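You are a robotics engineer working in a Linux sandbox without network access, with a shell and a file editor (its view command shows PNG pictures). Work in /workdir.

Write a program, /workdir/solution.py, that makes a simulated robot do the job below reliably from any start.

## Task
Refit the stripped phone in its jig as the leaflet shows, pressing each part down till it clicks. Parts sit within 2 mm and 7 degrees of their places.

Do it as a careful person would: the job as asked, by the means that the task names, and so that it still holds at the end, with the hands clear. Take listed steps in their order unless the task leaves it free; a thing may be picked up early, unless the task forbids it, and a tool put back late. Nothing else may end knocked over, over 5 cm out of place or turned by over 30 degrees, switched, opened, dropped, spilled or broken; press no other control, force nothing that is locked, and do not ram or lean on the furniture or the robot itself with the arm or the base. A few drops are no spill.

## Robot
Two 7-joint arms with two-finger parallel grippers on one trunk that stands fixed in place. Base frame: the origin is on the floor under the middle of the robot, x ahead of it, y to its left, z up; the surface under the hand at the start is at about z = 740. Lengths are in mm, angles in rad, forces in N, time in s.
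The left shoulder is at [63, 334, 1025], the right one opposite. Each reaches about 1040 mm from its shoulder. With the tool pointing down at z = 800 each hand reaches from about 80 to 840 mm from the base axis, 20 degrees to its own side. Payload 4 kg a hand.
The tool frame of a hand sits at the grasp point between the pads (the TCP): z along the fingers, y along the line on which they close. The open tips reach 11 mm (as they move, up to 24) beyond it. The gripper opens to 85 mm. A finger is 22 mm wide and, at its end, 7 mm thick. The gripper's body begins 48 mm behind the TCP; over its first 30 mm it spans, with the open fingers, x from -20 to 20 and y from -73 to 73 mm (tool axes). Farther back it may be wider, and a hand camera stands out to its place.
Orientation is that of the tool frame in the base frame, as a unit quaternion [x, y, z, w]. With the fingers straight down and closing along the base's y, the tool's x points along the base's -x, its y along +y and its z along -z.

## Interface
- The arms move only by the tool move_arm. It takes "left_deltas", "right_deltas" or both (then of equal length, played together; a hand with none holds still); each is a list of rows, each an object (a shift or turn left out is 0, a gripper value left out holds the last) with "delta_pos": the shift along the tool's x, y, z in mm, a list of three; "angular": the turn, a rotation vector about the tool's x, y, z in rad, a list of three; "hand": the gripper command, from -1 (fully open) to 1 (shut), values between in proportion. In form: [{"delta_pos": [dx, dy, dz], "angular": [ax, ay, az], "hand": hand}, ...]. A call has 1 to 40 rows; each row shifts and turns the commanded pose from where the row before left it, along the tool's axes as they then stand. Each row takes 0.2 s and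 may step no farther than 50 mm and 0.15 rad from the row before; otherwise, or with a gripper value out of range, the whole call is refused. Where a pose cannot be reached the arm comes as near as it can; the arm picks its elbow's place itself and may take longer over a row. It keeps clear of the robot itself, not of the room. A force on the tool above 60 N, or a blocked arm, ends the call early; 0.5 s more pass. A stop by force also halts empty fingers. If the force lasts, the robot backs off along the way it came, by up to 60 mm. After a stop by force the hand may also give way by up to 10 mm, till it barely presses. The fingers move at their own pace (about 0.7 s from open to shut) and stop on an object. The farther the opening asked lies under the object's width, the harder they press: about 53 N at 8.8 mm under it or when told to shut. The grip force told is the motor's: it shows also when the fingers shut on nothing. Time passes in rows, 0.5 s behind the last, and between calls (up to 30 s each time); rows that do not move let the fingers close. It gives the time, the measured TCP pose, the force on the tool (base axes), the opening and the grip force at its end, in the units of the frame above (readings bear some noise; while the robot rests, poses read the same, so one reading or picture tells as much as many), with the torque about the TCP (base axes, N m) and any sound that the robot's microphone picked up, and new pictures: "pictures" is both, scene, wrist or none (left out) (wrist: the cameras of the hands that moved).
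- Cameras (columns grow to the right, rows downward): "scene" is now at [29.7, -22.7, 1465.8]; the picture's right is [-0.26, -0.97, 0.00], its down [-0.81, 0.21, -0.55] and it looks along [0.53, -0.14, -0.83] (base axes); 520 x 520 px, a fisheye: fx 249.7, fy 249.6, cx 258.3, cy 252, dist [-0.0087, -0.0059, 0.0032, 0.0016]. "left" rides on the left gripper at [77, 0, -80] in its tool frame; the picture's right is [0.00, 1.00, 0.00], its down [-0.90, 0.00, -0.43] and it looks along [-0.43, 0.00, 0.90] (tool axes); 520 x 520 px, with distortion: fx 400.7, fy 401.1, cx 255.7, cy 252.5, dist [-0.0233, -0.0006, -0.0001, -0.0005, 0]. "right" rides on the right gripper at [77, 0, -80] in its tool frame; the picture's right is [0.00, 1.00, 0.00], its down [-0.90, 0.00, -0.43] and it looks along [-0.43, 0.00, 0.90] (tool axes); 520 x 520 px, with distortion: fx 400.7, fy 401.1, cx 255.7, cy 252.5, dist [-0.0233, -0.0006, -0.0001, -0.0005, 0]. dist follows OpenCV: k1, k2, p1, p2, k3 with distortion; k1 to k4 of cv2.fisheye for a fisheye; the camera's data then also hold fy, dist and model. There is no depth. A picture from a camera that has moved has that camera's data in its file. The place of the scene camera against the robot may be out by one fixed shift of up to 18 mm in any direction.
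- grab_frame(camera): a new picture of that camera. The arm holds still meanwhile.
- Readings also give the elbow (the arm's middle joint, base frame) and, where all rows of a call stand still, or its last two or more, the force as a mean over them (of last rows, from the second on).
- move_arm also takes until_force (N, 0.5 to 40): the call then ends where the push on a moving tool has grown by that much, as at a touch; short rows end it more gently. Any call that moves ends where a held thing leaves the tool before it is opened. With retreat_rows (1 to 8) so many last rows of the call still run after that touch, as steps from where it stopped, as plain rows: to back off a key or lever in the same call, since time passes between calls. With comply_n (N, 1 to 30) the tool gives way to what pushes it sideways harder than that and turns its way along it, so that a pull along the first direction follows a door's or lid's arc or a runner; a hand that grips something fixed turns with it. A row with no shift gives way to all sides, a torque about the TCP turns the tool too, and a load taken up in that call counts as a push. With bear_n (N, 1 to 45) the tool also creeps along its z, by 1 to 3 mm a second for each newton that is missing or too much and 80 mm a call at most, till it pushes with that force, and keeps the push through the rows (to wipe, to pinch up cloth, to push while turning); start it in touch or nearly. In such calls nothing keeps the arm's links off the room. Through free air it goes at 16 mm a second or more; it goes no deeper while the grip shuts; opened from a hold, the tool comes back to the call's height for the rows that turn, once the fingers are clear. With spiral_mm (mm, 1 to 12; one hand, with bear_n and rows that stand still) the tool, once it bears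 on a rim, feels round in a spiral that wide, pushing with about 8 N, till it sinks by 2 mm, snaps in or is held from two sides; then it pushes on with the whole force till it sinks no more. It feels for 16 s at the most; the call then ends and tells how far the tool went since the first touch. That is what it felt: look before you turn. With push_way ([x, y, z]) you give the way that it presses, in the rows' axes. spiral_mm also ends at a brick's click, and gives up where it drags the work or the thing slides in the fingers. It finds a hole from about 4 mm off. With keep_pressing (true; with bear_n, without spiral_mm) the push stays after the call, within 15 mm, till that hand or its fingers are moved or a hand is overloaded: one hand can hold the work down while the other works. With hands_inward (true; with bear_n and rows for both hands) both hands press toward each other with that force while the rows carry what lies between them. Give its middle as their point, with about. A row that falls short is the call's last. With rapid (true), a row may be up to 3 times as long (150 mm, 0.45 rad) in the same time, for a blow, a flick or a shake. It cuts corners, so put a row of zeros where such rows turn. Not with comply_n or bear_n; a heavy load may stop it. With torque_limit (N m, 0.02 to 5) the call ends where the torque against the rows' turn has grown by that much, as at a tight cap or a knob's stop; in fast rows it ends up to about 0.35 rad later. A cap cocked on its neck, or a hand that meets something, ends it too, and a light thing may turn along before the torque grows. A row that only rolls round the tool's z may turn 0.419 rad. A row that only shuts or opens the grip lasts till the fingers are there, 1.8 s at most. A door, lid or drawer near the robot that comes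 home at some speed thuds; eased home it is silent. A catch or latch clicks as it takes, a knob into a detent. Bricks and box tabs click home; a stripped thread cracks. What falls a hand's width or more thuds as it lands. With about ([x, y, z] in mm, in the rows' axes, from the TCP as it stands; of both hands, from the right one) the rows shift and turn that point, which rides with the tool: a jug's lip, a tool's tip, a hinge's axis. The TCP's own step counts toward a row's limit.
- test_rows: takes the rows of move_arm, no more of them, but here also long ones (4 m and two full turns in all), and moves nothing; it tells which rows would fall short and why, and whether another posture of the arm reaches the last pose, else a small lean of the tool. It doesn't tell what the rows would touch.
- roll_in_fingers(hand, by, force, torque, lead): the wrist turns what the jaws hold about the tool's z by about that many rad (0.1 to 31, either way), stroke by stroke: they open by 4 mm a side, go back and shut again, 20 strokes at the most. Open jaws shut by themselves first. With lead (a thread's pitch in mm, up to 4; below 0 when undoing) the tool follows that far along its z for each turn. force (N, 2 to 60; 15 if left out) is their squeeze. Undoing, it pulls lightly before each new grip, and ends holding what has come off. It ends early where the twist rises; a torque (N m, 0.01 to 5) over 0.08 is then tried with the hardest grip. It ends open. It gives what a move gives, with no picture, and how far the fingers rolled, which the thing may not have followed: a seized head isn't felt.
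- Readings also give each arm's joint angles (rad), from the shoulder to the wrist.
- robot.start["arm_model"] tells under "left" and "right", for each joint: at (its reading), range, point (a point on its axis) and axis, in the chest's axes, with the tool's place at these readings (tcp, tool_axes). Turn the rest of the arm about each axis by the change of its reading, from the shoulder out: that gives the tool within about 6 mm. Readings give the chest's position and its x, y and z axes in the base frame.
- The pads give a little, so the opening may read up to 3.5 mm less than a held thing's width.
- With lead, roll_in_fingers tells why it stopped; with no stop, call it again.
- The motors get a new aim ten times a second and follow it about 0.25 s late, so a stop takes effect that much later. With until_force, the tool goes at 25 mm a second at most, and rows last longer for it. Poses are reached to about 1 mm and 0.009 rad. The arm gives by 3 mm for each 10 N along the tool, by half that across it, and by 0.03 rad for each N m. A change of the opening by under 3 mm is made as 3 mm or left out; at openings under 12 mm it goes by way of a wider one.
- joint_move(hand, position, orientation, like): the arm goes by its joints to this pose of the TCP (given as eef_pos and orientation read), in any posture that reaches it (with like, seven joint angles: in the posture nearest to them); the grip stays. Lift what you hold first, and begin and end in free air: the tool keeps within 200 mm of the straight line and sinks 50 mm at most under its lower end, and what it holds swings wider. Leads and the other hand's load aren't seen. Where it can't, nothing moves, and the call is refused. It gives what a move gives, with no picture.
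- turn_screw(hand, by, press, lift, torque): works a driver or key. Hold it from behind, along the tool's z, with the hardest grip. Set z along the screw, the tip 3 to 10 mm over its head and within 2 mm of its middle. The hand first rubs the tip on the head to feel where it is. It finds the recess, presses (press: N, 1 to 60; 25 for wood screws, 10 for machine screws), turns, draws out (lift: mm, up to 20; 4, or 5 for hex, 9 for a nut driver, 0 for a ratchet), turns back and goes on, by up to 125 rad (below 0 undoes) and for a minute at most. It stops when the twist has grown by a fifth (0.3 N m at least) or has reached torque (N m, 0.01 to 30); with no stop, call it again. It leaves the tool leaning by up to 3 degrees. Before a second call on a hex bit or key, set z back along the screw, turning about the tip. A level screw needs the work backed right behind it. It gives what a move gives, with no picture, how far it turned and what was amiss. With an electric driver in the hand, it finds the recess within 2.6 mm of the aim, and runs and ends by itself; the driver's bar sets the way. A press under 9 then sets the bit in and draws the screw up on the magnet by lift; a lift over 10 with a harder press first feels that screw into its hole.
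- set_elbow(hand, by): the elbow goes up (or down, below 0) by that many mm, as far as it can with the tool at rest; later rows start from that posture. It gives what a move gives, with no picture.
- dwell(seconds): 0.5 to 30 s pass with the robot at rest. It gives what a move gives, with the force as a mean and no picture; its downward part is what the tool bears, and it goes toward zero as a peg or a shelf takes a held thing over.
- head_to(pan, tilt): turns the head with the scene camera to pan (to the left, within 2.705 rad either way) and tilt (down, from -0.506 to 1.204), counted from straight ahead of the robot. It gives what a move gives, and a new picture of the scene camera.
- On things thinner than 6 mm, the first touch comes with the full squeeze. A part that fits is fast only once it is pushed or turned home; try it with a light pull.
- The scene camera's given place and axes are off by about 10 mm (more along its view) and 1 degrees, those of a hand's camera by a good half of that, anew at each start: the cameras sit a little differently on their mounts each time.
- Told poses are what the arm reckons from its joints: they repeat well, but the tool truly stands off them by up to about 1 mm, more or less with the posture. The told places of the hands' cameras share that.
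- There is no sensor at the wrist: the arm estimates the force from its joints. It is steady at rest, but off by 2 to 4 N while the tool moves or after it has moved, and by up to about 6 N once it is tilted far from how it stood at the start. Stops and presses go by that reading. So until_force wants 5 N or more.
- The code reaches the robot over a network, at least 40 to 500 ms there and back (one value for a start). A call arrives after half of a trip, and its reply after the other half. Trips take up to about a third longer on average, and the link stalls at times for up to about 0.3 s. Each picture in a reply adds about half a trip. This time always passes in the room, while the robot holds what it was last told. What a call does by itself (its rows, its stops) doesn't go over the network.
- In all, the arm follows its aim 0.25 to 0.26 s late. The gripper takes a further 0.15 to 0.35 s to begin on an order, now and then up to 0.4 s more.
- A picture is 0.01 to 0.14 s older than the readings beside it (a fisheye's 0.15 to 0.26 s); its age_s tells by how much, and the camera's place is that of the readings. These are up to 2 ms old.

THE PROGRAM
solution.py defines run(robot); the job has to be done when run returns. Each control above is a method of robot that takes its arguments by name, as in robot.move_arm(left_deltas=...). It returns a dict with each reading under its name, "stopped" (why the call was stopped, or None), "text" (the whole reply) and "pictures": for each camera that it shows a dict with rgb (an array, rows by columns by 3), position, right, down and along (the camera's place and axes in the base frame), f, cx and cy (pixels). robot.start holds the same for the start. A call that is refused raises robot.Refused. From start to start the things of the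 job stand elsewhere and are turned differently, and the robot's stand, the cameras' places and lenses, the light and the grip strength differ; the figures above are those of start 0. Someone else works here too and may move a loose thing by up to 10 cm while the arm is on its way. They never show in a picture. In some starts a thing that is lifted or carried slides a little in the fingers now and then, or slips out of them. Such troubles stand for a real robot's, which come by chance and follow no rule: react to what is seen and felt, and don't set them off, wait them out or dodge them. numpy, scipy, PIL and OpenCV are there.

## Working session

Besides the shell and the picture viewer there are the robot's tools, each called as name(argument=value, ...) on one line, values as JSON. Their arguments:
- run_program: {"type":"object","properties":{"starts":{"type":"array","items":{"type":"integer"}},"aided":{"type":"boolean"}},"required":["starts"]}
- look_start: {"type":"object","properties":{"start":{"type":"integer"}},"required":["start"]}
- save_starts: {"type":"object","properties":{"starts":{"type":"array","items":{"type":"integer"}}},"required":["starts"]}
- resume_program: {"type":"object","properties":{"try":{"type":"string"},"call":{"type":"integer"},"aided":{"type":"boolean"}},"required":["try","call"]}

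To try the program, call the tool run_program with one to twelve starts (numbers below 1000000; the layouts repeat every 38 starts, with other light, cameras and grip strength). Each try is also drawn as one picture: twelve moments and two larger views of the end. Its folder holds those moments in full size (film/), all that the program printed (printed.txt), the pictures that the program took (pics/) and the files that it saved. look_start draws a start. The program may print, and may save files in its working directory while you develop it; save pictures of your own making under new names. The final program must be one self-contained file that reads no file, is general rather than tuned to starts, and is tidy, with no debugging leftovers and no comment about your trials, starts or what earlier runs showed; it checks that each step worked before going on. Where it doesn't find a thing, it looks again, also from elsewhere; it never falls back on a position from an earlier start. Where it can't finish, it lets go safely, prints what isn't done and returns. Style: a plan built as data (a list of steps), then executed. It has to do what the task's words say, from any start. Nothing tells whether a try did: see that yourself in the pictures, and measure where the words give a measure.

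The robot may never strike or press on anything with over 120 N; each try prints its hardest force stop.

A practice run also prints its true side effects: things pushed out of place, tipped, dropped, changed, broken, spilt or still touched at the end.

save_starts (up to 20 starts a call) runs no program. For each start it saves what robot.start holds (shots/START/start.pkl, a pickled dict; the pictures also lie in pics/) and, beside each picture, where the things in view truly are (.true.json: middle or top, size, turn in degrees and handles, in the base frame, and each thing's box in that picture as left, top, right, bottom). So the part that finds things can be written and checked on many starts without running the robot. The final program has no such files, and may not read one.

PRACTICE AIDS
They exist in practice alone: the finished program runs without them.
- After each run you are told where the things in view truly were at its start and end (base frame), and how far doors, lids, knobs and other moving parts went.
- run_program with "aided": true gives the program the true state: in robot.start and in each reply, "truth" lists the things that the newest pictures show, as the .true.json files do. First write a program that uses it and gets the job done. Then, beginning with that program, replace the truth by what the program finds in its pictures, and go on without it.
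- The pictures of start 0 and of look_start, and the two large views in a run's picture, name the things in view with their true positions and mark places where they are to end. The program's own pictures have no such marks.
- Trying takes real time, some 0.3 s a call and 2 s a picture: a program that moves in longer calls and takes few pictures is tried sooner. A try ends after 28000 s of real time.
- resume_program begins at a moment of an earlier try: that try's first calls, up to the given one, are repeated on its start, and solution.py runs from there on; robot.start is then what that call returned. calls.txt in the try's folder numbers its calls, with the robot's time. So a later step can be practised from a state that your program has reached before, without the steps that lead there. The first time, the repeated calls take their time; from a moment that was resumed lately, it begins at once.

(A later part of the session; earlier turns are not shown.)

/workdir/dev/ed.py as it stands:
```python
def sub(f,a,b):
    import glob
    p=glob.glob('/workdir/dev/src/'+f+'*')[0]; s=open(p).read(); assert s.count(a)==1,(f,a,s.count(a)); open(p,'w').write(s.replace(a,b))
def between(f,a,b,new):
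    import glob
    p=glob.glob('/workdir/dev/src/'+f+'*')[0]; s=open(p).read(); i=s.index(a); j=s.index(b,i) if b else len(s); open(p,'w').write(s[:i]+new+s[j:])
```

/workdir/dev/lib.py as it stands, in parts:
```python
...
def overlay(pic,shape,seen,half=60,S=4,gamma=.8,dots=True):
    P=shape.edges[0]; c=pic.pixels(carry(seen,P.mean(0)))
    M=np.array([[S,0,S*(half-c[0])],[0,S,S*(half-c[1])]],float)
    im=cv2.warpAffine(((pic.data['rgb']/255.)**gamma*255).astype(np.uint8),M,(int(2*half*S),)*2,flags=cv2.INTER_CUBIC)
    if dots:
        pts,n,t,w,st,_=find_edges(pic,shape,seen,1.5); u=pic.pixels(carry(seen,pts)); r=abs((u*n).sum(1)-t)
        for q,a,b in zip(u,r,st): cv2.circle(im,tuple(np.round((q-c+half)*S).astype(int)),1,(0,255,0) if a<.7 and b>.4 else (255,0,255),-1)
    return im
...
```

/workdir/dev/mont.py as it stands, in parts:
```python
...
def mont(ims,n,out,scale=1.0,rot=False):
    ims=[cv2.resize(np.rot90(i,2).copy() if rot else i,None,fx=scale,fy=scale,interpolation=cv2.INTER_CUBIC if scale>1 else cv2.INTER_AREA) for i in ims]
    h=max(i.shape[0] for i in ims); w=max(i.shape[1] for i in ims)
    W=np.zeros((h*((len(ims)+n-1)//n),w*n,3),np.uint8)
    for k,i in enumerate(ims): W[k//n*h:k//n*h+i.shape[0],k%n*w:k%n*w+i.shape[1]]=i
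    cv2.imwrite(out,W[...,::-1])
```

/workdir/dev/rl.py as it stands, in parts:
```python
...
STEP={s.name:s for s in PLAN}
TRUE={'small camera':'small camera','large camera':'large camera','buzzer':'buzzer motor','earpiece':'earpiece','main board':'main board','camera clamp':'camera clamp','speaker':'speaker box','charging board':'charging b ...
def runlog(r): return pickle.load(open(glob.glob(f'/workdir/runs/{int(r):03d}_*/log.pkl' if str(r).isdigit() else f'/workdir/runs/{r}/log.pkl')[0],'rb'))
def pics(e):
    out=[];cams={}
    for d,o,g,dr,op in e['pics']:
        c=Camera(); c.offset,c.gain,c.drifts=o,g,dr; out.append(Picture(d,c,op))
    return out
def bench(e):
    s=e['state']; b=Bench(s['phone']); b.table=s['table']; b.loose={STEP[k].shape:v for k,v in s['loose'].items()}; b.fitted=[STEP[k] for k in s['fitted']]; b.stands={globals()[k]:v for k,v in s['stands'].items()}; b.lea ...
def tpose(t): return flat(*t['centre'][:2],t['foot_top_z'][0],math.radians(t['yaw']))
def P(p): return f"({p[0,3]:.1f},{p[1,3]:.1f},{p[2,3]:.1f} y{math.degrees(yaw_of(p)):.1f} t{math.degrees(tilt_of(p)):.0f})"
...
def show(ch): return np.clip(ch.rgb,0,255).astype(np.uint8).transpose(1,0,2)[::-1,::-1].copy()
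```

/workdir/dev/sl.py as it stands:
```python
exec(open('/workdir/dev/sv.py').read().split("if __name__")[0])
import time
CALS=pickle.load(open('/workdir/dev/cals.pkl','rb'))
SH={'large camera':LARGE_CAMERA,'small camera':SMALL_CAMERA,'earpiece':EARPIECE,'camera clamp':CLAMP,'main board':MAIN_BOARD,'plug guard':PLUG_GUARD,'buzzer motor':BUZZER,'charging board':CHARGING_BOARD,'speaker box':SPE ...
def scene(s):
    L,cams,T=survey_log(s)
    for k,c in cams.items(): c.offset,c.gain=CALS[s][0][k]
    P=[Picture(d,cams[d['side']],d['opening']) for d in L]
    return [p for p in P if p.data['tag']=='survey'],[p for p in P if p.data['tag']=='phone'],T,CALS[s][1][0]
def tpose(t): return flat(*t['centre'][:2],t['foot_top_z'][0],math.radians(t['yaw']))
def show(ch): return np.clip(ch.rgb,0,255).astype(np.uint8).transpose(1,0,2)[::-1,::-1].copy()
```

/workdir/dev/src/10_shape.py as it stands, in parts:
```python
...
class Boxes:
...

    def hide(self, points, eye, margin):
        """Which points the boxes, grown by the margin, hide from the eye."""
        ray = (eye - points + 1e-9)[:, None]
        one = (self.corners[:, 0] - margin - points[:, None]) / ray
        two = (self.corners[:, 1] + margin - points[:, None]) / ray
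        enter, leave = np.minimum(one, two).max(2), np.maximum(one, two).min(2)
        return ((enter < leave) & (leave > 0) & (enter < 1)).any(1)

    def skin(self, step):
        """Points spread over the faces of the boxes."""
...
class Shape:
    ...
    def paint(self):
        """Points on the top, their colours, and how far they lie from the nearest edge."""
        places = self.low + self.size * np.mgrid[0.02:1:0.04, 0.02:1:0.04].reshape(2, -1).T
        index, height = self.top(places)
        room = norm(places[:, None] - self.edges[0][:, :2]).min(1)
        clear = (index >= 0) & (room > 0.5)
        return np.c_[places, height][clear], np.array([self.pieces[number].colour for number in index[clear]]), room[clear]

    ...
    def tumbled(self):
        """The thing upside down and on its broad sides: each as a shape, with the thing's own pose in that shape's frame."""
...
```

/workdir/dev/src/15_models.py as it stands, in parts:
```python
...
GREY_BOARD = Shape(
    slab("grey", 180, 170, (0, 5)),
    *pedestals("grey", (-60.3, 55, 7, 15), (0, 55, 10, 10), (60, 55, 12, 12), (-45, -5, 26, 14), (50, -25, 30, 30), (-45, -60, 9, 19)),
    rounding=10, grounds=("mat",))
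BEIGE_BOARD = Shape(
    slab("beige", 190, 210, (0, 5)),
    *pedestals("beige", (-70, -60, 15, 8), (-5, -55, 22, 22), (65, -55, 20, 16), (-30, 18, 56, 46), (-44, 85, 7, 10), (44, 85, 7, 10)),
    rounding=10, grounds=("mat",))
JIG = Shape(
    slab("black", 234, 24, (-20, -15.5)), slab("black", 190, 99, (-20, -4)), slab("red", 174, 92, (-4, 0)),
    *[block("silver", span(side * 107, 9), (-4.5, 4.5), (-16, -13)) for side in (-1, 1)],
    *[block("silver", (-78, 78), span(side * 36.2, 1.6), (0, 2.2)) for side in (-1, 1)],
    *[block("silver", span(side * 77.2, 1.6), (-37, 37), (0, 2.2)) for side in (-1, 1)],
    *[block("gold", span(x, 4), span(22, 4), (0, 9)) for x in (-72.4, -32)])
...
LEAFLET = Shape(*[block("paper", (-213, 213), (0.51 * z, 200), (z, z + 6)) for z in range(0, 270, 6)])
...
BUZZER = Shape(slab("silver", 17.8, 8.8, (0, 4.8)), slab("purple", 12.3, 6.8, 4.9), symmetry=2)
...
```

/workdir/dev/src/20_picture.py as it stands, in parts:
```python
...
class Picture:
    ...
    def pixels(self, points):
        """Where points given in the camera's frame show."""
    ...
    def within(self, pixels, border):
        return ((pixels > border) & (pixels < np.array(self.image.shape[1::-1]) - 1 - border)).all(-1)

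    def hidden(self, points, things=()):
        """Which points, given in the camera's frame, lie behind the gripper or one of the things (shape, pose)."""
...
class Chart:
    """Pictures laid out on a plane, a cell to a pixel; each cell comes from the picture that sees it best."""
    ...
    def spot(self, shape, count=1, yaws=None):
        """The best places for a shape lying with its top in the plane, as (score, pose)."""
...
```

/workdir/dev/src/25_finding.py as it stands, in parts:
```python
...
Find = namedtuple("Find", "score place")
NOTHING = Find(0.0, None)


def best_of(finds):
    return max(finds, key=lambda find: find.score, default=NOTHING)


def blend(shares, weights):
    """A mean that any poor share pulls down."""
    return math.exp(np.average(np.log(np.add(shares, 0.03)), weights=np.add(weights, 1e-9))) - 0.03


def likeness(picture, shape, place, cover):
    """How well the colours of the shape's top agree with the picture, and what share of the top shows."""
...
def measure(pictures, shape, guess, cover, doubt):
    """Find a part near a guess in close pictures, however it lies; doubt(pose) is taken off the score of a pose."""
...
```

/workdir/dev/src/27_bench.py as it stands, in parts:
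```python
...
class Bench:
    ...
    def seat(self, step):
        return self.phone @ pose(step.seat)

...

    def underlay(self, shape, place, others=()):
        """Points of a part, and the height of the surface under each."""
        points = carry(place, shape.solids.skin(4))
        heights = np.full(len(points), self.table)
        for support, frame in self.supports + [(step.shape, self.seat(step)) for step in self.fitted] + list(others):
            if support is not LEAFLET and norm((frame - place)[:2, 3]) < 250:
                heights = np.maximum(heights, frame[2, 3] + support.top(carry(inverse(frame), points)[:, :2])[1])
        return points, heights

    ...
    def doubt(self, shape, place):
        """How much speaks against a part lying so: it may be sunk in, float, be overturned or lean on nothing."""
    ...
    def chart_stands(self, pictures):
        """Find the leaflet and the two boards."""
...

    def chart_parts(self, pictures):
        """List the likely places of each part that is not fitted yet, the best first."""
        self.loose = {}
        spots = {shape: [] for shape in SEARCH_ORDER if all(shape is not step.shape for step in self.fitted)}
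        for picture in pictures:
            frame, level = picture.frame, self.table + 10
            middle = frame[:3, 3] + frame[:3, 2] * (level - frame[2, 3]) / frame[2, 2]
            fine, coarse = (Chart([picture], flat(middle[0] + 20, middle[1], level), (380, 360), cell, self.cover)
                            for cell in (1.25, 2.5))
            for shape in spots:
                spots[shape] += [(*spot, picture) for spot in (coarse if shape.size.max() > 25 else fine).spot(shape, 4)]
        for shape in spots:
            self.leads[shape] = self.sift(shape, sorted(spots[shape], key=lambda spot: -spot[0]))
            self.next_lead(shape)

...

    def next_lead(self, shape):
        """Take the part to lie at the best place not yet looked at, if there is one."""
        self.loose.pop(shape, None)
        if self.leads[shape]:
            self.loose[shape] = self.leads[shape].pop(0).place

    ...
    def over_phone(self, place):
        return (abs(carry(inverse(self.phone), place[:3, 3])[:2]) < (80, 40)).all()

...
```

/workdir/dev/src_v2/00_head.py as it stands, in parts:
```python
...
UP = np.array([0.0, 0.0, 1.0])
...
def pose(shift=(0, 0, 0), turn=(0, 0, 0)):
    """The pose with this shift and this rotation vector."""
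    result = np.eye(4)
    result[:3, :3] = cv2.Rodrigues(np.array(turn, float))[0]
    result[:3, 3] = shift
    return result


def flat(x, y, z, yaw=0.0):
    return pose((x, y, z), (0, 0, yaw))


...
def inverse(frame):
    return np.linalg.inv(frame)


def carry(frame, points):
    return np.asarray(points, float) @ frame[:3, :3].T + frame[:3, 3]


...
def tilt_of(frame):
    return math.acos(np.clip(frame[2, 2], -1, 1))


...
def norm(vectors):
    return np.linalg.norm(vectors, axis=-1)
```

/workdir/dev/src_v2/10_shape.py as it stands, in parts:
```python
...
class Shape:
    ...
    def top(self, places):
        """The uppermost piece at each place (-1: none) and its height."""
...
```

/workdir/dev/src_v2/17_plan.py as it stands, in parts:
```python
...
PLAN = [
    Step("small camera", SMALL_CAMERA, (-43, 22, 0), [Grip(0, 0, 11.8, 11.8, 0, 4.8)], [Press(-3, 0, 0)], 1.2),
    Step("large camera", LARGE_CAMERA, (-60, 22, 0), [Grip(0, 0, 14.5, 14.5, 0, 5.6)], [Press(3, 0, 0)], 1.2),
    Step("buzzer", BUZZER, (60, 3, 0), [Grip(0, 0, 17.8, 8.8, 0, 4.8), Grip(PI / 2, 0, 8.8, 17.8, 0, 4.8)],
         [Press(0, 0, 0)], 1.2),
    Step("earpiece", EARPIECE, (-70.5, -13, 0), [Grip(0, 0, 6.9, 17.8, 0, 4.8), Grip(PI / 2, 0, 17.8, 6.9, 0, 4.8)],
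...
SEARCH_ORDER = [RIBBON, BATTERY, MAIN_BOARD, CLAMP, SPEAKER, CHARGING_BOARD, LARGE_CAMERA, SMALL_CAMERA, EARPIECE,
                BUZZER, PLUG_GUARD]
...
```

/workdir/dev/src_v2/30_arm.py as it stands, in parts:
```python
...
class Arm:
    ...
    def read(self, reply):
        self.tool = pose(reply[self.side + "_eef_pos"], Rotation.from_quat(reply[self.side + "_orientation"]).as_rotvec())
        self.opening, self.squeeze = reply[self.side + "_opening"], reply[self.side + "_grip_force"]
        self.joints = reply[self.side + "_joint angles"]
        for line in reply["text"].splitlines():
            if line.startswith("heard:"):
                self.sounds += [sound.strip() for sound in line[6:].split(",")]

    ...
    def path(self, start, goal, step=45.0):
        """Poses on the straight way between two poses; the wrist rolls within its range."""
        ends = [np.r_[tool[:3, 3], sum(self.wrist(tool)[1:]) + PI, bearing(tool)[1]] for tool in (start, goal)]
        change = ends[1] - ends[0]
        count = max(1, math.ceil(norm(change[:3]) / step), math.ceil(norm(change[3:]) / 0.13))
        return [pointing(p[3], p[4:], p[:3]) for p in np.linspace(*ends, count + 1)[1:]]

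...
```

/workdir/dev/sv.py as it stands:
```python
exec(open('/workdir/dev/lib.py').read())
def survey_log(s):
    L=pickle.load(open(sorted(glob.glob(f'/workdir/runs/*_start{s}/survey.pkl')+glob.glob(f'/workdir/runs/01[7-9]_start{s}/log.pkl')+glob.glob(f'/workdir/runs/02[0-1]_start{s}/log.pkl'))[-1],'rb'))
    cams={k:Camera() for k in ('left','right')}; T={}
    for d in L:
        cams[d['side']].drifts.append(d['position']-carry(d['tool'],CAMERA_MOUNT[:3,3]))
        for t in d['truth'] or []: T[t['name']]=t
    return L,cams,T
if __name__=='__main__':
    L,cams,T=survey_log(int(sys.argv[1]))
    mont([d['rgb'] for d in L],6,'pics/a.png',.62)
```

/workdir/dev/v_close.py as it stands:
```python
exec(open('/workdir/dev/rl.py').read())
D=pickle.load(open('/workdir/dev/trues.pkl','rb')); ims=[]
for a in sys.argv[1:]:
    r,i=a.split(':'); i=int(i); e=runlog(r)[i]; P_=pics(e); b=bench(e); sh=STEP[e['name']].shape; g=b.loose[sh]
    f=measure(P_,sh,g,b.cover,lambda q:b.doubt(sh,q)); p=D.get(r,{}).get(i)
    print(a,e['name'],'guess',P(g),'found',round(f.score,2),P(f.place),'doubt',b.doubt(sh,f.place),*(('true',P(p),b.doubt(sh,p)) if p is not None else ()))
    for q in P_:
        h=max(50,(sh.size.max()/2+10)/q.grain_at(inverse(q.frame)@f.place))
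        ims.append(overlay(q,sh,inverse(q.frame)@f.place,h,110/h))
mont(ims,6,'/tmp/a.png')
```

View /tmp/a.png

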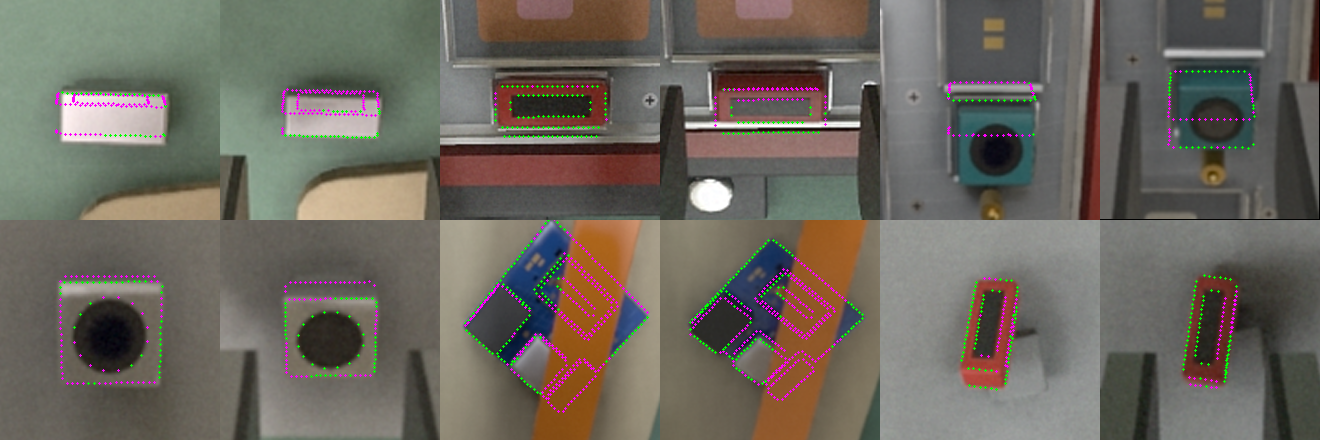

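```bash
cd /workdir; cat > dev/tmp.py <<'E'
exec(open('/workdir/dev/rl.py').read())
D=pickle.load(open('/workdir/dev/trues.pkl','rb'))
e=runlog('028_start99')[5]; P_=pics(e); b=bench(e); sh=BUZZER; g=b.loose[sh]
_f=fit_shape
def fit_shape(pictures,shape,start,spread,cover,reaches=(7,5,3.5,2.5,2)):
    r=_f(pictures,shape,start,spread,cover,reaches)
    if shape is not BUZZER: print(shape.size,shape.height,P(start),'->',round(r.score,2),P(r.place),likeness(pictures[0],shape,r.place,cover))
    return r
measure(P_,sh,g,b.cover,lambda q:b.doubt(sh,q))
m=BUZZER.tumbled[0][0]
fit_shape(P_,m,flat(738,-195,740,math.radians(67)),[2,2,4,1e-4,1e-4,.1],b.cover)
E
python3 dev/tmp.py
cat > dev/t_false.py <<'E'
exec(open('/workdir/dev/rl.py').read())
from multiprocessing import Pool
D=pickle.load(open('/workdir/dev/trues.pkl','rb'))
def work(r):
    L=runlog(r); out=[]; rng=np.random.default_rng(len(r)+int(r[-2:]))
    for i,p in D[r].items():
        e=L[i]; P_=pics(e)
        for name in ['plug guard']+list(rng.choice(['buzzer','large camera','buzzer','large camera','earpiece','small camera','speaker','charging board','camera clamp'],1)):
            b=bench(e); sh=STEP[name].shape; t=e['truth'].get(TRUE[name])
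            g=flat(*(p[:2,3]+rng.normal(0,8,2)),p[2,3],rng.uniform(0,6))
            if t and norm(g[:2,3]-t['centre'][:2])<60: continue
            del b.loose[STEP[e['name']].shape]
            f=measure(P_,sh,g,b.cover,lambda q:b.doubt(sh,q))
            if f.place is not None: out.append((round(f.score,2),r,i,name,'on',e['name'],P(f.place)))
    return out
if __name__=='__main__':
    cv2.setNumThreads(1); R=sum(Pool(2).map(work,[r for r in D if len(sys.argv)<2 or any(a in r for a in sys.argv[1:])],1),[])
    print(len(R)); [print(*x) for x in sorted(R)[::-1][:22]]
E
time python3 dev/t_false.py 022 t77 t78 t80 t90 t93 t110
```

```text
[17.8  8.8] 4.799999999999998 (738.2,-194.9,740.9 y-109.1 t0) -> 0.0 (737.4,-194.5,739.2 y-112.2 t0) (np.float64(0.0), np.float64(0.0))
[17.8  8.8] 4.799999999999998 (738.2,-194.9,740.9 y65.5 t0) -> 0.0 (737.3,-194.4,739.2 y67.2 t0) (np.float64(0.0), np.float64(0.0))
[17.8  4.8] 8.8 (738.2,-194.9,738.9 y69.7 t0) -> 0.37 (738.4,-194.5,739.5 y67.6 t0) (np.float64(1.0), np.float64(1.0))
[17.8  4.8] 8.8 (739.6,-195.6,738.9 y69.7 t0) -> 0.0 (739.2,-195.2,735.2 y67.6 t0) (np.float64(0.0), np.float64(0.0))
[4.8 8.8] 17.8 (740.3,-192.8,734.4 y-21.2 t0) -> 0.33 (739.3,-191.1,733.2 y-21.8 t0) (np.float64(1.0), np.float64(1.0))
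[4.8 8.8] 17.8 (740.3,-198.5,734.4 y-21.2 t0) -> 0.45 (739.6,-199.4,735.3 y-22.4 t0) (np.float64(1.0), np.float64(1.0))
[17.8  8.8] 4.799999999999998 (738.0,-195.0,740.0 y67.0 t0) -> 0.0 (737.2,-194.4,739.1 y66.6 t0) (np.float64(0.0), np.float64(0.0))
152
0.73 028_start110 4 buzzer on battery (615.5,-153.0,756.1 y-86.0 t180)
0.67 028_start90 4 buzzer on battery (533.2,-237.7,757.9 y-86.3 t180)
0.58 022_start36 24 plug guard on charging board (645.3,-59.4,768.4 y3.1 t16)
0.51 028_start78 2 plug guard on speaker (469.2,-272.2,757.5 y146.8 t180)
0.5 028_start90 4 plug guard on battery (535.1,-234.9,752.3 y11.3 t28)
0.5 028_start90 1 plug guard on speaker (484.7,-319.2,758.4 y3.0 t37)
0.5 028_start77 1 plug guard on speaker (476.8,-275.2,751.6 y-0.4 t33)
0.49 028_start93 1 plug guard on speaker (615.2,-376.9,758.9 y5.2 t33)
0.49 028_start80 1 plug guard on speaker (571.3,-309.3,757.5 y16.2 t35)
0.49 022_start36 27 plug guard on battery (607.6,-28.4,765.2 y-133.4 t90)
0.48 028_start110 4 plug guard on battery (617.7,-158.1,748.5 y8.8 t27)
0.48 028_start110 2 large camera on speaker (568.9,-236.8,757.6 y-72.7 t90)
0.48 022_start36 19 plug guard on speaker (475.4,-308.5,752.1 y148.6 t30)
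0.47 028_start77 11 large camera on plug guard (636.7,452.3,748.6 y-73.7 t90)
0.47 022_start36 25 plug guard on battery (562.8,-266.5,752.4 y160.8 t31)
0.46 022_start36 25 speaker on battery (561.2,-268.0,753.4 y63.0 t8)
0.45 028_start110 2 plug guard on speaker (567.2,-230.9,751.9 y94.0 t0)
0.45 022_start36 28 plug guard on ribbon (651.9,-271.9,760.2 y-26.2 t90)
0.44 028_start80 3 plug guard on battery (595.9,-212.6,759.5 y23.8 t47)
0.43 028_start78 3 plug guard on battery (555.1,-238.2,745.3 y146.7 t0)
0.41 028_start77 3 plug guard on battery (579.2,-173.4,759.4 y-4.6 t23)
0.4 022_start36 13 buzzer on main board (433.9,54.2,744.5 y-87.1 t180)
real	4m30.836s
user	7m20.632s
sys	0m0.263s
```

```bash
cd /workdir; cat > /tmp/e.py <<'E'
exec(open('/workdir/dev/ed.py').read())
between('27','    def doubt','    def chart_stands','''    def doubt(self, shape, place):
        """How much speaks against a part lying so: it may be sunk in, float, be overturned or lean on nothing."""
        points, heights = self.underlay(shape, place)
        gaps, slant = points[:, 2] - heights, np.sort(abs(place[2, :3]))[1] > 1e-3
        if np.quantile(gaps, 0.15) < -3 or gaps.min() > 9 or (slant and norm(place[2, :2] * shape.size) < 2.5):
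            return 1.0
        doubt = 0.12 * (tilt_of(place) > 1.2) + 0.08 * (gaps.min() > 2.7)
        if slant:
            others = [thing for thing in self.loose.items() if thing[0] is not shape]
            props = np.ptp([self.underlay(shape, pose((x, y, 0)) @ place, others)[1] for x, y in product((-2, 2), repeat=2)])
            doubt += 0.03 if props > 1 and not self.over_phone(place) else 0.12
        return doubt

''')
between('27','        score, place = measure(','        if score < 0.35','''        cover = [thing for thing in self.cover if thing[0] is not shape]
        score, place = measure(pictures, shape, guess, cover, lambda place: self.doubt(shape, place))
''')
E
python3 /tmp/e.py; sed -i 's/measure(P_,sh,g,b.cover,/measure(P_,sh,g,[t for t in b.cover if t[0] is not sh],/' dev/t_close.py dev/v_close.py dev/t_false.py
cat > dev/t_surv.py <<'E'
exec(open('/workdir/dev/rl.py').read())
from multiprocessing import Pool
NAME={s.shape:s.name for s in PLAN}
def work(r):
    e=runlog(r)[0]; W=pics(e); b=bench(e); T=e['truth']; t=time.time(); b.chart_stands(W); o=[]; S=[]
    _s=b.sift
    def sift(sh,spots,*a):
        l=_s(sh,spots,*a); tr=T[TRUE[NAME[sh]]]; c=np.array(tr['centre'][:2]); rk=[(k,round(s[0],2)) for k,s in enumerate(spots) if norm(s[1][:2,3]-c)<10][:2]
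        d=[norm(f.place[:2,3]-c) for f in l]; fs=max([f.score for f,x in zip(l,d) if x>10],default=0); ts=max([f.score for f,x in zip(l,d) if x<=10],default=0); S.append((NAME[sh],ts,fs))
        if ts<0.42 or fs>ts-0.15: o.append(f"   {NAME[sh]} t{tr['tilt']:.0f} ranks {rk} of top {spots[0][0]:.2f}: "+' '.join(f'{f.score:.2f}@{x:.0f}' for f,x in zip(l,d)))
        return l
    b.sift=sift; b.chart_parts(W)
    st=[(norm(b.stands[k][:2,3]-T[n]['centre'][:2]).round(1) if k in b.stands else None) for k,n in ((GREY_BOARD,'grey module board'),(BEIGE_BOARD,'beige module board'))]
    lf=(inverse(tpose(T['refit leaflet'])@pose((0,-96.5,0)))@b.stands[LEAFLET])[:2,3].round() if LEAFLET in b.stands else None
    return '\n'.join([f'{r} {time.time()-t:.0f}s boards {st[0]} {st[1]} leaflet {lf}']+o),S
if __name__=='__main__':
    cv2.setNumThreads(1); rs=[os.path.basename(os.path.dirname(d)) for a in sys.argv[1:] for d in sorted(glob.glob(f'/workdir/runs/{a}*/log.pkl'))]; A=[]
    for t,S in Pool(2).imap(work,rs): print(t,flush=True); A+=S
    for s in PLAN: X=np.array([x[1:] for x in A if x[0]==s.name]); print(f'{s.name:15s} true',np.percentile(X[:,0],[0,20,50]),'false',np.percentile(X[:,1],[50,80,100]))
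E
time python3 dev/t_surv.py 028
```

```text
028_start110 50s boards 1.4 1.4 leaflet [3. 3.]
   plug guard t43 ranks [(59, 0.4)] of top 1.06: 0.46@459 0.29@691 0.25@155
028_start77 51s boards 0.5 1.0 leaflet [-1.  2.]
028_start78 50s boards 0.4 0.5 leaflet [-2.  2.]
   earpiece t47 ranks [(10, 1.28), (45, 0.66)] of top 1.37: 
028_start80 49s boards 0.3 0.4 leaflet [3. 4.]
   battery t0 ranks [(0, 0.95)] of top 0.95: 0.34@1 0.15@188
028_start81 49s boards 1.0 0.3 leaflet [2. 4.]
028_start82 48s boards 0.2 1.3 leaflet [-1.  3.]
028_start90 50s boards 0.5 2.0 leaflet [-7.  3.]
028_start91 48s boards 1.3 1.3 leaflet [-2.  6.]
   charging board t0 ranks [(0, 0.94), (22, 0.54)] of top 0.94: 0.41@0 0.19@402
   earpiece t0 ranks [(0, 1.62), (1, 1.6)] of top 1.62: 0.37@2 0.20@201
028_start92 50s boards 0.6 1.5 leaflet [-3.  3.]
   small camera t18 ranks [(0, 1.38), (1, 1.35)] of top 1.38: 0.54@1 0.40@243 0.21@59
028_start93 49s boards 0.8 0.8 leaflet [2. 2.]
   buzzer t29 ranks [(1, 1.05), (2, 1.05)] of top 1.54: 0.24@0 0.21@679
028_start95 49s boards 1.2 0.7 leaflet [1. 5.]
028_start99 49s boards 0.6 0.6 leaflet [2. 3.]
   earpiece t0 ranks [(0, 1.63), (1, 1.52)] of top 1.63: 0.40@2
   buzzer t180 ranks [(0, 1.34), (2, 1.23)] of top 1.34: 
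small camera    true [0.54 0.63 0.74] false [0.27 0.31 0.4 ]
large camera    true [0.81 0.84 0.84] false [0.35 0.42 0.45]
buzzer          true [0.   0.65 0.72] false [0.   0.19 0.22]
earpiece        true [0.   0.44 0.64] false [0.   0.13 0.2 ]
main board      true [0.53 0.56 0.67] false [0.2  0.3  0.33]
camera clamp    true [0.85 0.87 0.89] false [0.23 0.25 0.28]
speaker         true [0.72 0.74 0.78] false [0.29 0.32 0.33]
charging board  true [0.41 0.51 0.57] false [0.18 0.2  0.22]
battery         true [0.34 0.62 0.75] false [0.19 0.22 0.3 ]
ribbon          true [0.68 0.71 0.77] false [0.26 0.28 0.33]
plug guard      true [0.   0.87 0.9 ] false [0.5  0.53 0.54]
real	4m56.840s
user	9m46.235s
sys	0m0.406s
```

```bash
cd /workdir; cat > dev/tmp.py <<'E'
exec(open('/workdir/dev/rl.py').read())
ims=[]
for r,name in (('028_start110','plug guard'),('028_start78','earpiece'),('028_start93','buzzer'),('028_start99','buzzer'),('028_start92','small camera')):
    e=runlog(r)[0]; W=pics(e); b=bench(e); b.chart_stands(W); t=e['truth'][TRUE[name]]; sh=STEP[name].shape; g=flat(*t['centre'][:2],t['centre'][2]-2,0)@pose((2,-3,0))
    V=[]
    for q in W:
        c=carry(inverse(q.frame),g[:3,3][None])
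        if q.within(q.pixels(c),15)[0] and not q.hidden(c,b.cover)[0]: V.append((norm(c[0]),q))
    V=[q for _,q in sorted(V,key=lambda v:v[0])]
    for n in (1,2,3):
        t0=time.time(); f=measure(V[:n],sh,g,b.cover,lambda q:b.doubt(sh,q)); print(r,name,len(V),n,round(f.score,2),P(f.place),t['centre'],t['tilt'],round(time.time()-t0,1))
    for q in (V+V)[:4]: ims.append(overlay(q,sh,inverse(q.frame)@g,28,3,dots=False))
mont(ims,8,'/tmp/a.png')
E
python3 dev/tmp.py
```

```text
028_start110 plug guard 2 1 0.58 (661.9,351.6,748.7 y40.3 t34) [661.0, 349.0, 751.0] 43 1.2
028_start110 plug guard 2 2 0.59 (662.0,351.4,748.1 y40.7 t36) [661.0, 349.0, 751.0] 43 2.4
028_start110 plug guard 2 3 0.59 (662.0,351.4,748.1 y40.7 t36) [661.0, 349.0, 751.0] 43 2.4
028_start78 earpiece 3 1 0.17 (671.8,280.6,754.4 y0.3 t90) [670.0, 287.0, 754.0] 47 1.3
028_start78 earpiece 3 2 0.52 (664.7,285.6,754.9 y-154.6 t90) [670.0, 287.0, 754.0] 47 2.6
028_start78 earpiece 3 3 0.54 (667.4,286.5,753.1 y86.5 t53) [670.0, 287.0, 754.0] 47 3.3
028_start93 buzzer 2 1 0.35 (769.9,-327.2,746.0 y-0.5 t27) [773.0, -326.0, 747.0] 29 1.3
028_start93 buzzer 2 2 0.35 (770.4,-326.2,744.9 y6.1 t27) [773.0, -326.0, 747.0] 29 2.7
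028_start93 buzzer 2 3 0.35 (770.4,-326.2,744.9 y6.1 t27) [773.0, -326.0, 747.0] 29 2.7
028_start99 buzzer 2 1 0.2 (736.2,-194.0,742.5 y67.9 t90) [738.0, -195.0, 742.0] 180 1.4
028_start99 buzzer 2 2 0.61 (737.4,-194.3,745.5 y67.4 t180) [738.0, -195.0, 742.0] 180 2.7
028_start99 buzzer 2 3 0.61 (737.4,-194.3,745.5 y67.4 t180) [738.0, -195.0, 742.0] 180 2.7
028_start92 small camera 5 1 0.63 (642.8,60.7,744.2 y61.8 t19) [643.0, 60.0, 745.0] 18 0.6
028_start92 small camera 5 2 0.63 (643.1,60.8,742.7 y59.9 t14) [643.0, 60.0, 745.0] 18 1.2
028_start92 small camera 5 3 0.49 (643.2,60.8,742.4 y59.7 t14) [643.0, 60.0, 745.0] 18 2.5
```

View /tmp/a.png

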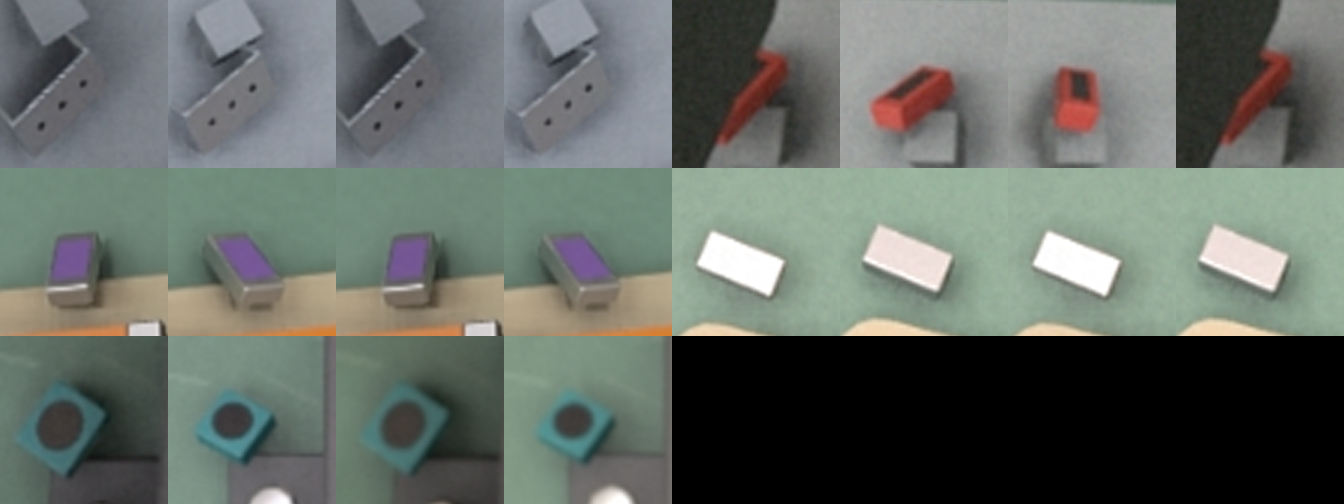

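```bash
cd /workdir; cat > /tmp/e.py <<'E'
exec(open('/workdir/dev/ed.py').read())
sub('10','''    def hide(self, points, eye, margin):''','''    def hold(self, points):
        """Which points lie inside a box."""
        return ((points[:, None] > self.corners[:, 0]) & (points[:, None] < self.corners[:, 1])).all(2).any(1)

    def hide(self, points, eye, margin):''')
between('27','    def underlay','    def chart_stands','''    def others(self, shape):
        return [thing for thing in self.cover if thing[0] not in (shape, LEAFLET)]

    def underlay(self, shape, place, things):
        """Points of a part, and the height of the table or of the things at each."""
        points = carry(place, shape.solids.skin(4))
        heights = np.full(len(points), self.table)
        for other, frame in things:
            if other is not LEAFLET and norm((frame - place)[:2, 3]) < 200:
                heights = np.maximum(heights, frame[2, 3] + other.top(carry(inverse(frame), points)[:, :2])[1])
        return points, heights

    def gap(self, shape, place):
        """How far a part stands over the surface that it seems to lie on."""
        points, heights = self.underlay(shape, place, self.supports)
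        return min(np.unique(points[:, 2].min() - heights), key=abs)

    def doubt(self, shape, place):
        """How much speaks against a part lying so: it may be sunk in, float, be overturned or lean on nothing."""
        slant = np.sort(abs(place[2, :3]))[1] > 1e-3
        if slant and norm(place[2, :2] * shape.size) < 2.5:
            return 1.0
        if any(step.shape is shape and (abs((self.seat(step) - place)[:3, 3]) < 4).all() for step in PLAN):
            return 0.12 * (tilt_of(place) > 0.01)
        things = self.supports + self.others(shape)
        core = carry(place, shape.paint[0] * (1, 1, 0) + UP * shape.height * (0.35 if tilt_of(place) > 2 else 0.65))
        sunk = np.any([other.solids.hold(carry(inverse(frame), core)) for other, frame in things], 0)
        points, heights = np.array([self.underlay(shape, pose((x, y, 0)) @ place, things) for x, y in product((-2, 2), repeat=2)], object).T
        gap = (points[0][:, 2] - np.max(list(heights), 0)).min()
        if (sunk | (core[:, 2] < self.table)).mean() > 0.4 or gap > 9:
            return 1.0
        return 0.12 * (tilt_of(place) > 1.2) + 0.08 * (gap > 2.7) + slant * (0.03 if np.ptp(list(heights)) > 1 else 0.12)

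''')
sub('27','''        points, heights = np.array([self.underlay(shape, pose((x, y, 0)) @ place, things) for x, y in product((-2, 2), repeat=2)], object).T
        gap = (points[0][:, 2] - np.max(list(heights), 0)).min()
''','''        points, heights = self.underlay(shape, place, things, product((-2, 2), repeat=2))
        gap = (points[:, 2] - heights).min()
''')
sub('27','np.ptp(list(heights))','np.ptp(heights)')
sub('27','''things):
        """Points of a part, and the height of the table or of the things at each."""
        points = carry(place, shape.solids.skin(4))
''','''things, shifts=((0, 0),)):
        """Points of a part, shifted each way, and the height of the table or of the things at each."""
        points = np.concatenate([carry(place, shape.solids.skin(4)) + (x, y, 0) for x, y in shifts])
''')
between('27','    def chart_parts','    def next_lead','''    def chart_parts(self, pictures, shapes, screens=()):
        """List the likely places of these parts, but for those behind the screens (shape, pose)."""
        spots = {shape: [] for shape in SEARCH_ORDER if shape in shapes}
        self.loose = {shape: place for shape, place in self.loose.items() if shape not in spots}
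        for picture in pictures:
            frame, level = picture.frame, self.table + 10
            middle = frame[:3, 3] + frame[:3, 2] * (level - frame[2, 3]) / frame[2, 2]
            fine, coarse = (Chart([picture], flat(middle[0] + 20, middle[1], level), (380, 360), cell, [*self.cover, *screens])
                            for cell in (1.25, 2.5))
            for shape in spots:
                spots[shape] += [(*spot, picture) for spot in (coarse if shape.size.max() > 25 else fine).spot(shape, 6)]
        for shape in spots:
            ranked = [spot[1:] for spot in sorted(spots[shape], key=lambda spot: -spot[0])]
            self.leads[shape] = self.sift(shape, ranked, pictures, [*self.cover, *screens])
            self.next_lead(shape)

    def sift(self, shape, spots, pictures, cover):
        """Check spots (pose, picture) by edges and colours; gives the distinct ones that may be the part, the best first."""
        finds = []
        for place, picture in spots:
            if len(finds) < 40 and likeness(picture, shape, place, cover)[1] > 0.35:
                ray = place[:3, 3] - picture.frame[:3, 3]
                place = pose(-ray * (place[2, 3] - self.underlay(shape, place, self.supports)[1].max()) / ray[2]) @ place
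                score, place = fit_shape([picture], shape, place, [2, 2, 0.01, 1e-5, 1e-5, 0.1], cover, (4, 3, 2, 1.5))
                finds += [Find(score, place)] * (self.doubt(shape, place) < 1)
        for _, place in distinct(finds)[:14]:
            if best_of(finds).score < 0.55:
                views = sorted(pictures, key=lambda picture: norm((picture.frame - place)[:3, 3]))
                views = [picture for picture in views if likeness(picture, shape, place, cover)[1] > 0.35][:2]
                finds += [measure(views, shape, place, cover, lambda place: self.doubt(shape, place))] if views else []
        leads = distinct(sorted(finds, key=lambda find: -find.score))
        return [lead for lead, least in zip(leads, (0.2, 0.3, 0.35)) if lead.score > least]

''')
sub('25','def blend(','''def distinct(finds):
    """The finds without those that lie where an earlier one does."""
    kept = []
    for find in finds:
        kept += [find] * all(norm((find.place - other.place)[:2, 3]) > 15 for other in kept)
    return kept


def blend(''')
E
python3 /tmp/e.py; sed -i 's/(self.doubt(shape, place) < 1)/bool(self.doubt(shape, place) < 1)/' dev/src/27_bench.py
python3 - <<'E'
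s=open('/workdir/dev/t_surv.py').read()
s=s.replace("b.chart_parts(W)","b.chart_parts(W,SEARCH_ORDER,[(JIG,b.phone)])").replace("rk=[(k,round(s[0],2)) for k,s in enumerate(spots) if norm(s[1][:2,3]-c)<10][:2]","rk=[k for k,s in enumerate(distinct([Find(0,q[0]) for q in spots])) if norm(s.place[:2,3]-c)<12][:2]").replace(" of top {spots[0][0]:.2f}","").replace("f'{f.score:.2f}@{x:.0f}'","f'{f.score:.2f}@{x:.0f}'+(P(f.place) if x>10 else '')")
open('/workdir/dev/t_surv.py','w').write(s)
E
time python3 dev/t_surv.py 028
```

```text
028_start110 84s boards 1.4 1.4 leaflet [3. 3.]
028_start77 133s boards 0.5 1.0 leaflet [-1.  2.]
028_start78 93s boards 0.4 0.5 leaflet [-2.  2.]
028_start80 70s boards 0.3 0.4 leaflet [3. 4.]
028_start81 69s boards 1.0 0.3 leaflet [2. 4.]
028_start82 148s boards 0.2 1.3 leaflet [-1.  3.]
028_start90 62s boards 0.5 2.0 leaflet [-7.  3.]
028_start91 140s boards 1.3 1.3 leaflet [-2.  6.]
   charging board t0 ranks [0]: 0.42@922(477.7,529.5,745.4 y0.5 t180) 0.41@0
028_start92 63s boards 0.6 1.5 leaflet [-3.  3.]
028_start93 115s boards 0.8 0.8 leaflet [2. 2.]
   buzzer t29 ranks [1]: 0.64@701(595.2,352.4,744.0 y103.6 t90)
   plug guard t0 ranks [0]: 0.44@654(658.3,-298.9,757.0 y17.3 t26) 0.36@603(614.8,-251.1,747.1 y130.4 t23) 0.36@94(514.7,302.9,748.7 y2.5 t90)
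028_start95 76s boards 1.2 0.7 leaflet [1. 5.]
Still running in the background as job /tmp/bash_jobs.1000/7a1dab70ff65 (pid 26084).
```

```bash
cd /workdir; sleep 20; tail -14 /tmp/bash_jobs.1000/7a1dab70ff65/stdout; cat > /tmp/e.py <<'E'
exec(open('/workdir/dev/ed.py').read())
between('27','''        for shape in spots:
            ranked''','    def next_lead','''        finds = {}
        for shape in spots:
            finds[shape] = self.check_spots(shape, sorted(spots[shape], key=lambda spot: -spot[0]), [*self.cover, *screens])
            if best_of(finds[shape]).score > SURE:
                self.loose[shape] = best_of(finds[shape]).place
        for shape in spots:
            self.leads[shape] = self.sift(shape, finds[shape], pictures, [*self.others(shape), *screens])
            self.next_lead(shape)

    def check_spots(self, shape, spots, cover):
        """Fit the part, lying flat, to the best spots (score, pose, picture)."""
        finds = []
        for _, place, picture in spots:
            if len(finds) < 40 and likeness(picture, shape, place, cover)[1] > 0.35:
                ray = place[:3, 3] - picture.frame[:3, 3]
                place = pose(-ray * (place[2, 3] - self.underlay(shape, place, self.supports)[1].max()) / ray[2]) @ place
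                score, place = fit_shape([picture], shape, place, [2, 2, 0.01, 1e-5, 1e-5, 0.1], cover, (4, 3, 2, 1.5))
                finds.append(Find(score - self.doubt(shape, place), place))
        return [find for find in finds if find.score > -0.2]

    def sift(self, shape, finds, pictures, cover):
        """The distinct finds that may be the part, the best first; if none is sure, it may lie there in other ways."""
        finds = [find for find in finds if self.doubt(shape, find.place) < 1]
        for _, place in distinct(finds)[:14]:
            if best_of(finds).score < SURE:
                views = sorted(pictures, key=lambda picture: norm((picture.frame - place)[:3, 3]))
                views = [picture for picture in views if likeness(picture, shape, place, cover)[1] > 0.35][:2]
                finds += [measure(views, shape, place, cover, lambda place: self.doubt(shape, place))] if views else []
        leads = distinct(sorted(finds, key=lambda find: -find.score))
        return [lead for lead, least in zip(leads, (0.2, 0.3, 0.35)) if lead.score > least]

''')
sub('27','if thing[0] not in (shape, LEAFLET)]','if thing[0] is not shape]')
sub('27','''        sunk = np.any([other.solids.hold(carry(inverse(frame), core)) for other, frame in things], 0)''','''        sunk = np.any([other.solids.hold(carry(inverse(frame), core)) for other, frame in things if other is not LEAFLET], 0)''')
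sub('27','''        cover = [thing for thing in self.cover if thing[0] is not shape]
        score, place = measure(pictures, shape, guess, cover, lambda''','''        score, place = measure(pictures, shape, guess, self.others(shape), lambda''')
sub('25','NOTHING = Find(0.0, None)','NOTHING = Find(0.0, None)\nSURE = 0.45     # a find with this score is taken to be the thing')
E
python3 /tmp/e.py; python3 - <<'E'
s=open('/workdir/dev/t_surv.py').read()
s=s.replace("distinct([Find(0,q[0]) for q in spots])","distinct(spots)")
open('/workdir/dev/t_surv.py','w').write(s)
E
time python3 dev/t_surv.py 028
```

```text
   plug guard t0 ranks [0]: 0.44@654(658.3,-298.9,757.0 y17.3 t26) 0.36@603(614.8,-251.1,747.1 y130.4 t23) 0.36@94(514.7,302.9,748.7 y2.5 t90)
028_start95 76s boards 1.2 0.7 leaflet [1. 5.]
028_start99 64s boards 0.6 0.6 leaflet [2. 3.]
small camera    true [0.6  0.65 0.74] false [0.   0.   0.32]
large camera    true [0.81 0.84 0.84] false [0.35 0.37 0.38]
buzzer          true [0.   0.65 0.72] false [0.   0.   0.64]
earpiece        true [0.52 0.58 0.65] false [0. 0. 0.]
main board      true [0.57 0.62 0.68] false [0.   0.26 0.36]
camera clamp    true [0.85 0.87 0.89] false [0. 0. 0.]
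speaker         true [0.72 0.74 0.78] false [0.   0.32 0.38]
charging board  true [0.41 0.55 0.59] false [0.   0.   0.42]
battery         true [0.61 0.65 0.75] false [0. 0. 0.]
ribbon          true [0.67 0.7  0.76] false [0.   0.   0.46]
plug guard      true [0.   0.84 0.9 ] false [0.44 0.48 0.51]
028_start110 56s boards 1.4 1.4 leaflet [3. 3.]
   plug guard t43 ranks []: 0.46@459(806.1,-86.0,740.4 y-1.3 t0) 0.42@417(806.9,-41.8,740.4 y-1.2 t0) 0.39@309(809.0,78.2,740.4 y-0.9 t0)
028_start77 56s boards 0.5 1.0 leaflet [-1.  2.]
028_start78 63s boards 0.4 0.5 leaflet [-2.  2.]
028_start80 65s boards 0.3 0.4 leaflet [3. 4.]
028_start81 52s boards 1.0 0.3 leaflet [2. 4.]
028_start82 52s boards 0.2 1.3 leaflet [-1.  3.]
028_start90 43s boards 0.5 2.0 leaflet [-7.  3.]
028_start91 98s boards 1.3 1.3 leaflet [-2.  6.]
   charging board t0 ranks [0]: 0.42@922(477.7,529.5,745.4 y0.5 t180) 0.41@0
028_start92 46s boards 0.6 1.5 leaflet [-3.  3.]
028_start93 61s boards 0.8 0.8 leaflet [2. 2.]
   buzzer t29 ranks [1]: 0.35@3
028_start95 43s boards 1.2 0.7 leaflet [1. 5.]
028_start99 43s boards 0.6 0.6 leaflet [2. 3.]
small camera    true [0.54 0.63 0.74] false [0. 0. 0.]
large camera    true [0.81 0.84 0.84] false [0.34 0.36 0.38]
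buzzer          true [0.35 0.65 0.72] false [0.   0.   0.32]
earpiece        true [0.52 0.58 0.65] false [0. 0. 0.]
main board      true [0.52 0.55 0.67] false [0.   0.34 0.36]
camera clamp    true [0.85 0.87 0.89] false [0. 0. 0.]
speaker         true [0.72 0.74 0.78] false [0.   0.   0.33]
charging board  true [0.41 0.51 0.57] false [0.   0.   0.42]
battery         true [0.53 0.64 0.75] false [0. 0. 0.]
ribbon          true [0.67 0.7  0.76] false [0.   0.   0.38]
plug guard      true [0.   0.87 0.9 ] false [0.51 0.54 0.54]
real	5m57.464s
user	11m14.618s
sys	0m0.378s
```

```bash
cd /workdir; cat > dev/tmp.py <<'E'
exec(open('/workdir/dev/sl.py').read())
import json
for s in range(38):
    T={}
    for f in glob.glob(f'shots/{s}/pics/*.true.json'):
        d=json.load(open(f)); d=d if isinstance(d,list) else d.get('things',d)
        for t in d: T[t['name']]=t
    if s==0: print(list(T))
    py=T['stripped phone']['centre'][1]; ys=np.array([T[n]['centre'][1] for n in SH if n in T and 'board' not in n[-6:] or n in ('main board','charging board') and n in T])
    print(s,int(py),int(ys.min()),int(ys.max()),int(ys.min()-py),int(ys.max()-py),end=' | ')
ims=[]
for r in ('028_start91','028_start77'):
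    e=runlog(r)[0] if 0 else None
E
python3 dev/tmp.py; cat > dev/tmp.py <<'E'
exec(open('/workdir/dev/rl.py').read())
ims=[]
for r in ('028_start91','028_start110'):
    e=runlog(r)[0]; W=pics(e); b=bench(e); ims.append(show(Chart(W,flat(650,0,742),(800,1400),2.0)))
mont(ims,2,'/tmp/a.png')
E
python3 dev/tmp.py
```

```text
['large camera', 'small camera', 'earpiece', 'camera clamp', 'main board', 'plug guard', 'buzzer motor', 'charging board', 'speaker box', 'flat battery pack', 'ribbon link', 'grey module board', 'beige module board', 'stripped phone']
0 45 -259 344 -304 299 | 1 45 -273 456 -318 411 | 2 -5 -292 331 -287 336 | 3 -5 -317 341 -312 346 | 4 45 -307 377 -352 332 | 5 -5 -334 385 -329 390 | 6 -55 -352 288 -297 343 | 7 -5 -338 306 -333 311 | 8 45 -287 453 -332 408 | 9 45 -276 388 -321 343 | 10 -5 -301 347 -296 352 | 11 -55 -394 262 -339 317 | 12 -5 -336 315 -331 320 | 13 -5 -332 425 -327 430 | 14 -5 -317 315 -312 320 | 15 -105 -463 253 -358 358 | 16 -55 -370 263 -315 318 | 17 -55 -379 352 -324 407 | 18 -55 -345 357 -290 412 | 19 -5 -318 270 -313 275 | 20 45 -326 366 -371 321 | 21 95 -245 401 -340 306 | 22 45 -282 482 -327 437 | 23 -5 -305 410 -300 415 | 24 -5 -332 397 -327 402 | 25 45 -316 292 -361 247 | 26 95 -243 415 -338 320 | 27 -5 -314 289 -309 294 | 28 -5 -338 281 -333 286 | 29 -5 -298 402 -293 407 | 30 -5 -361 319 -356 324 | 31 -5 -366 304 -361 309 | 32 -5 -316 278 -311 283 | 33 -5 -274 362 -269 367 | 34 45 -334 357 -379 312 | 35 95 -195 422 -290 327 | 36 -5 -316 316 -311 321 | 37 45 -294 344 -339 299 | 
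```

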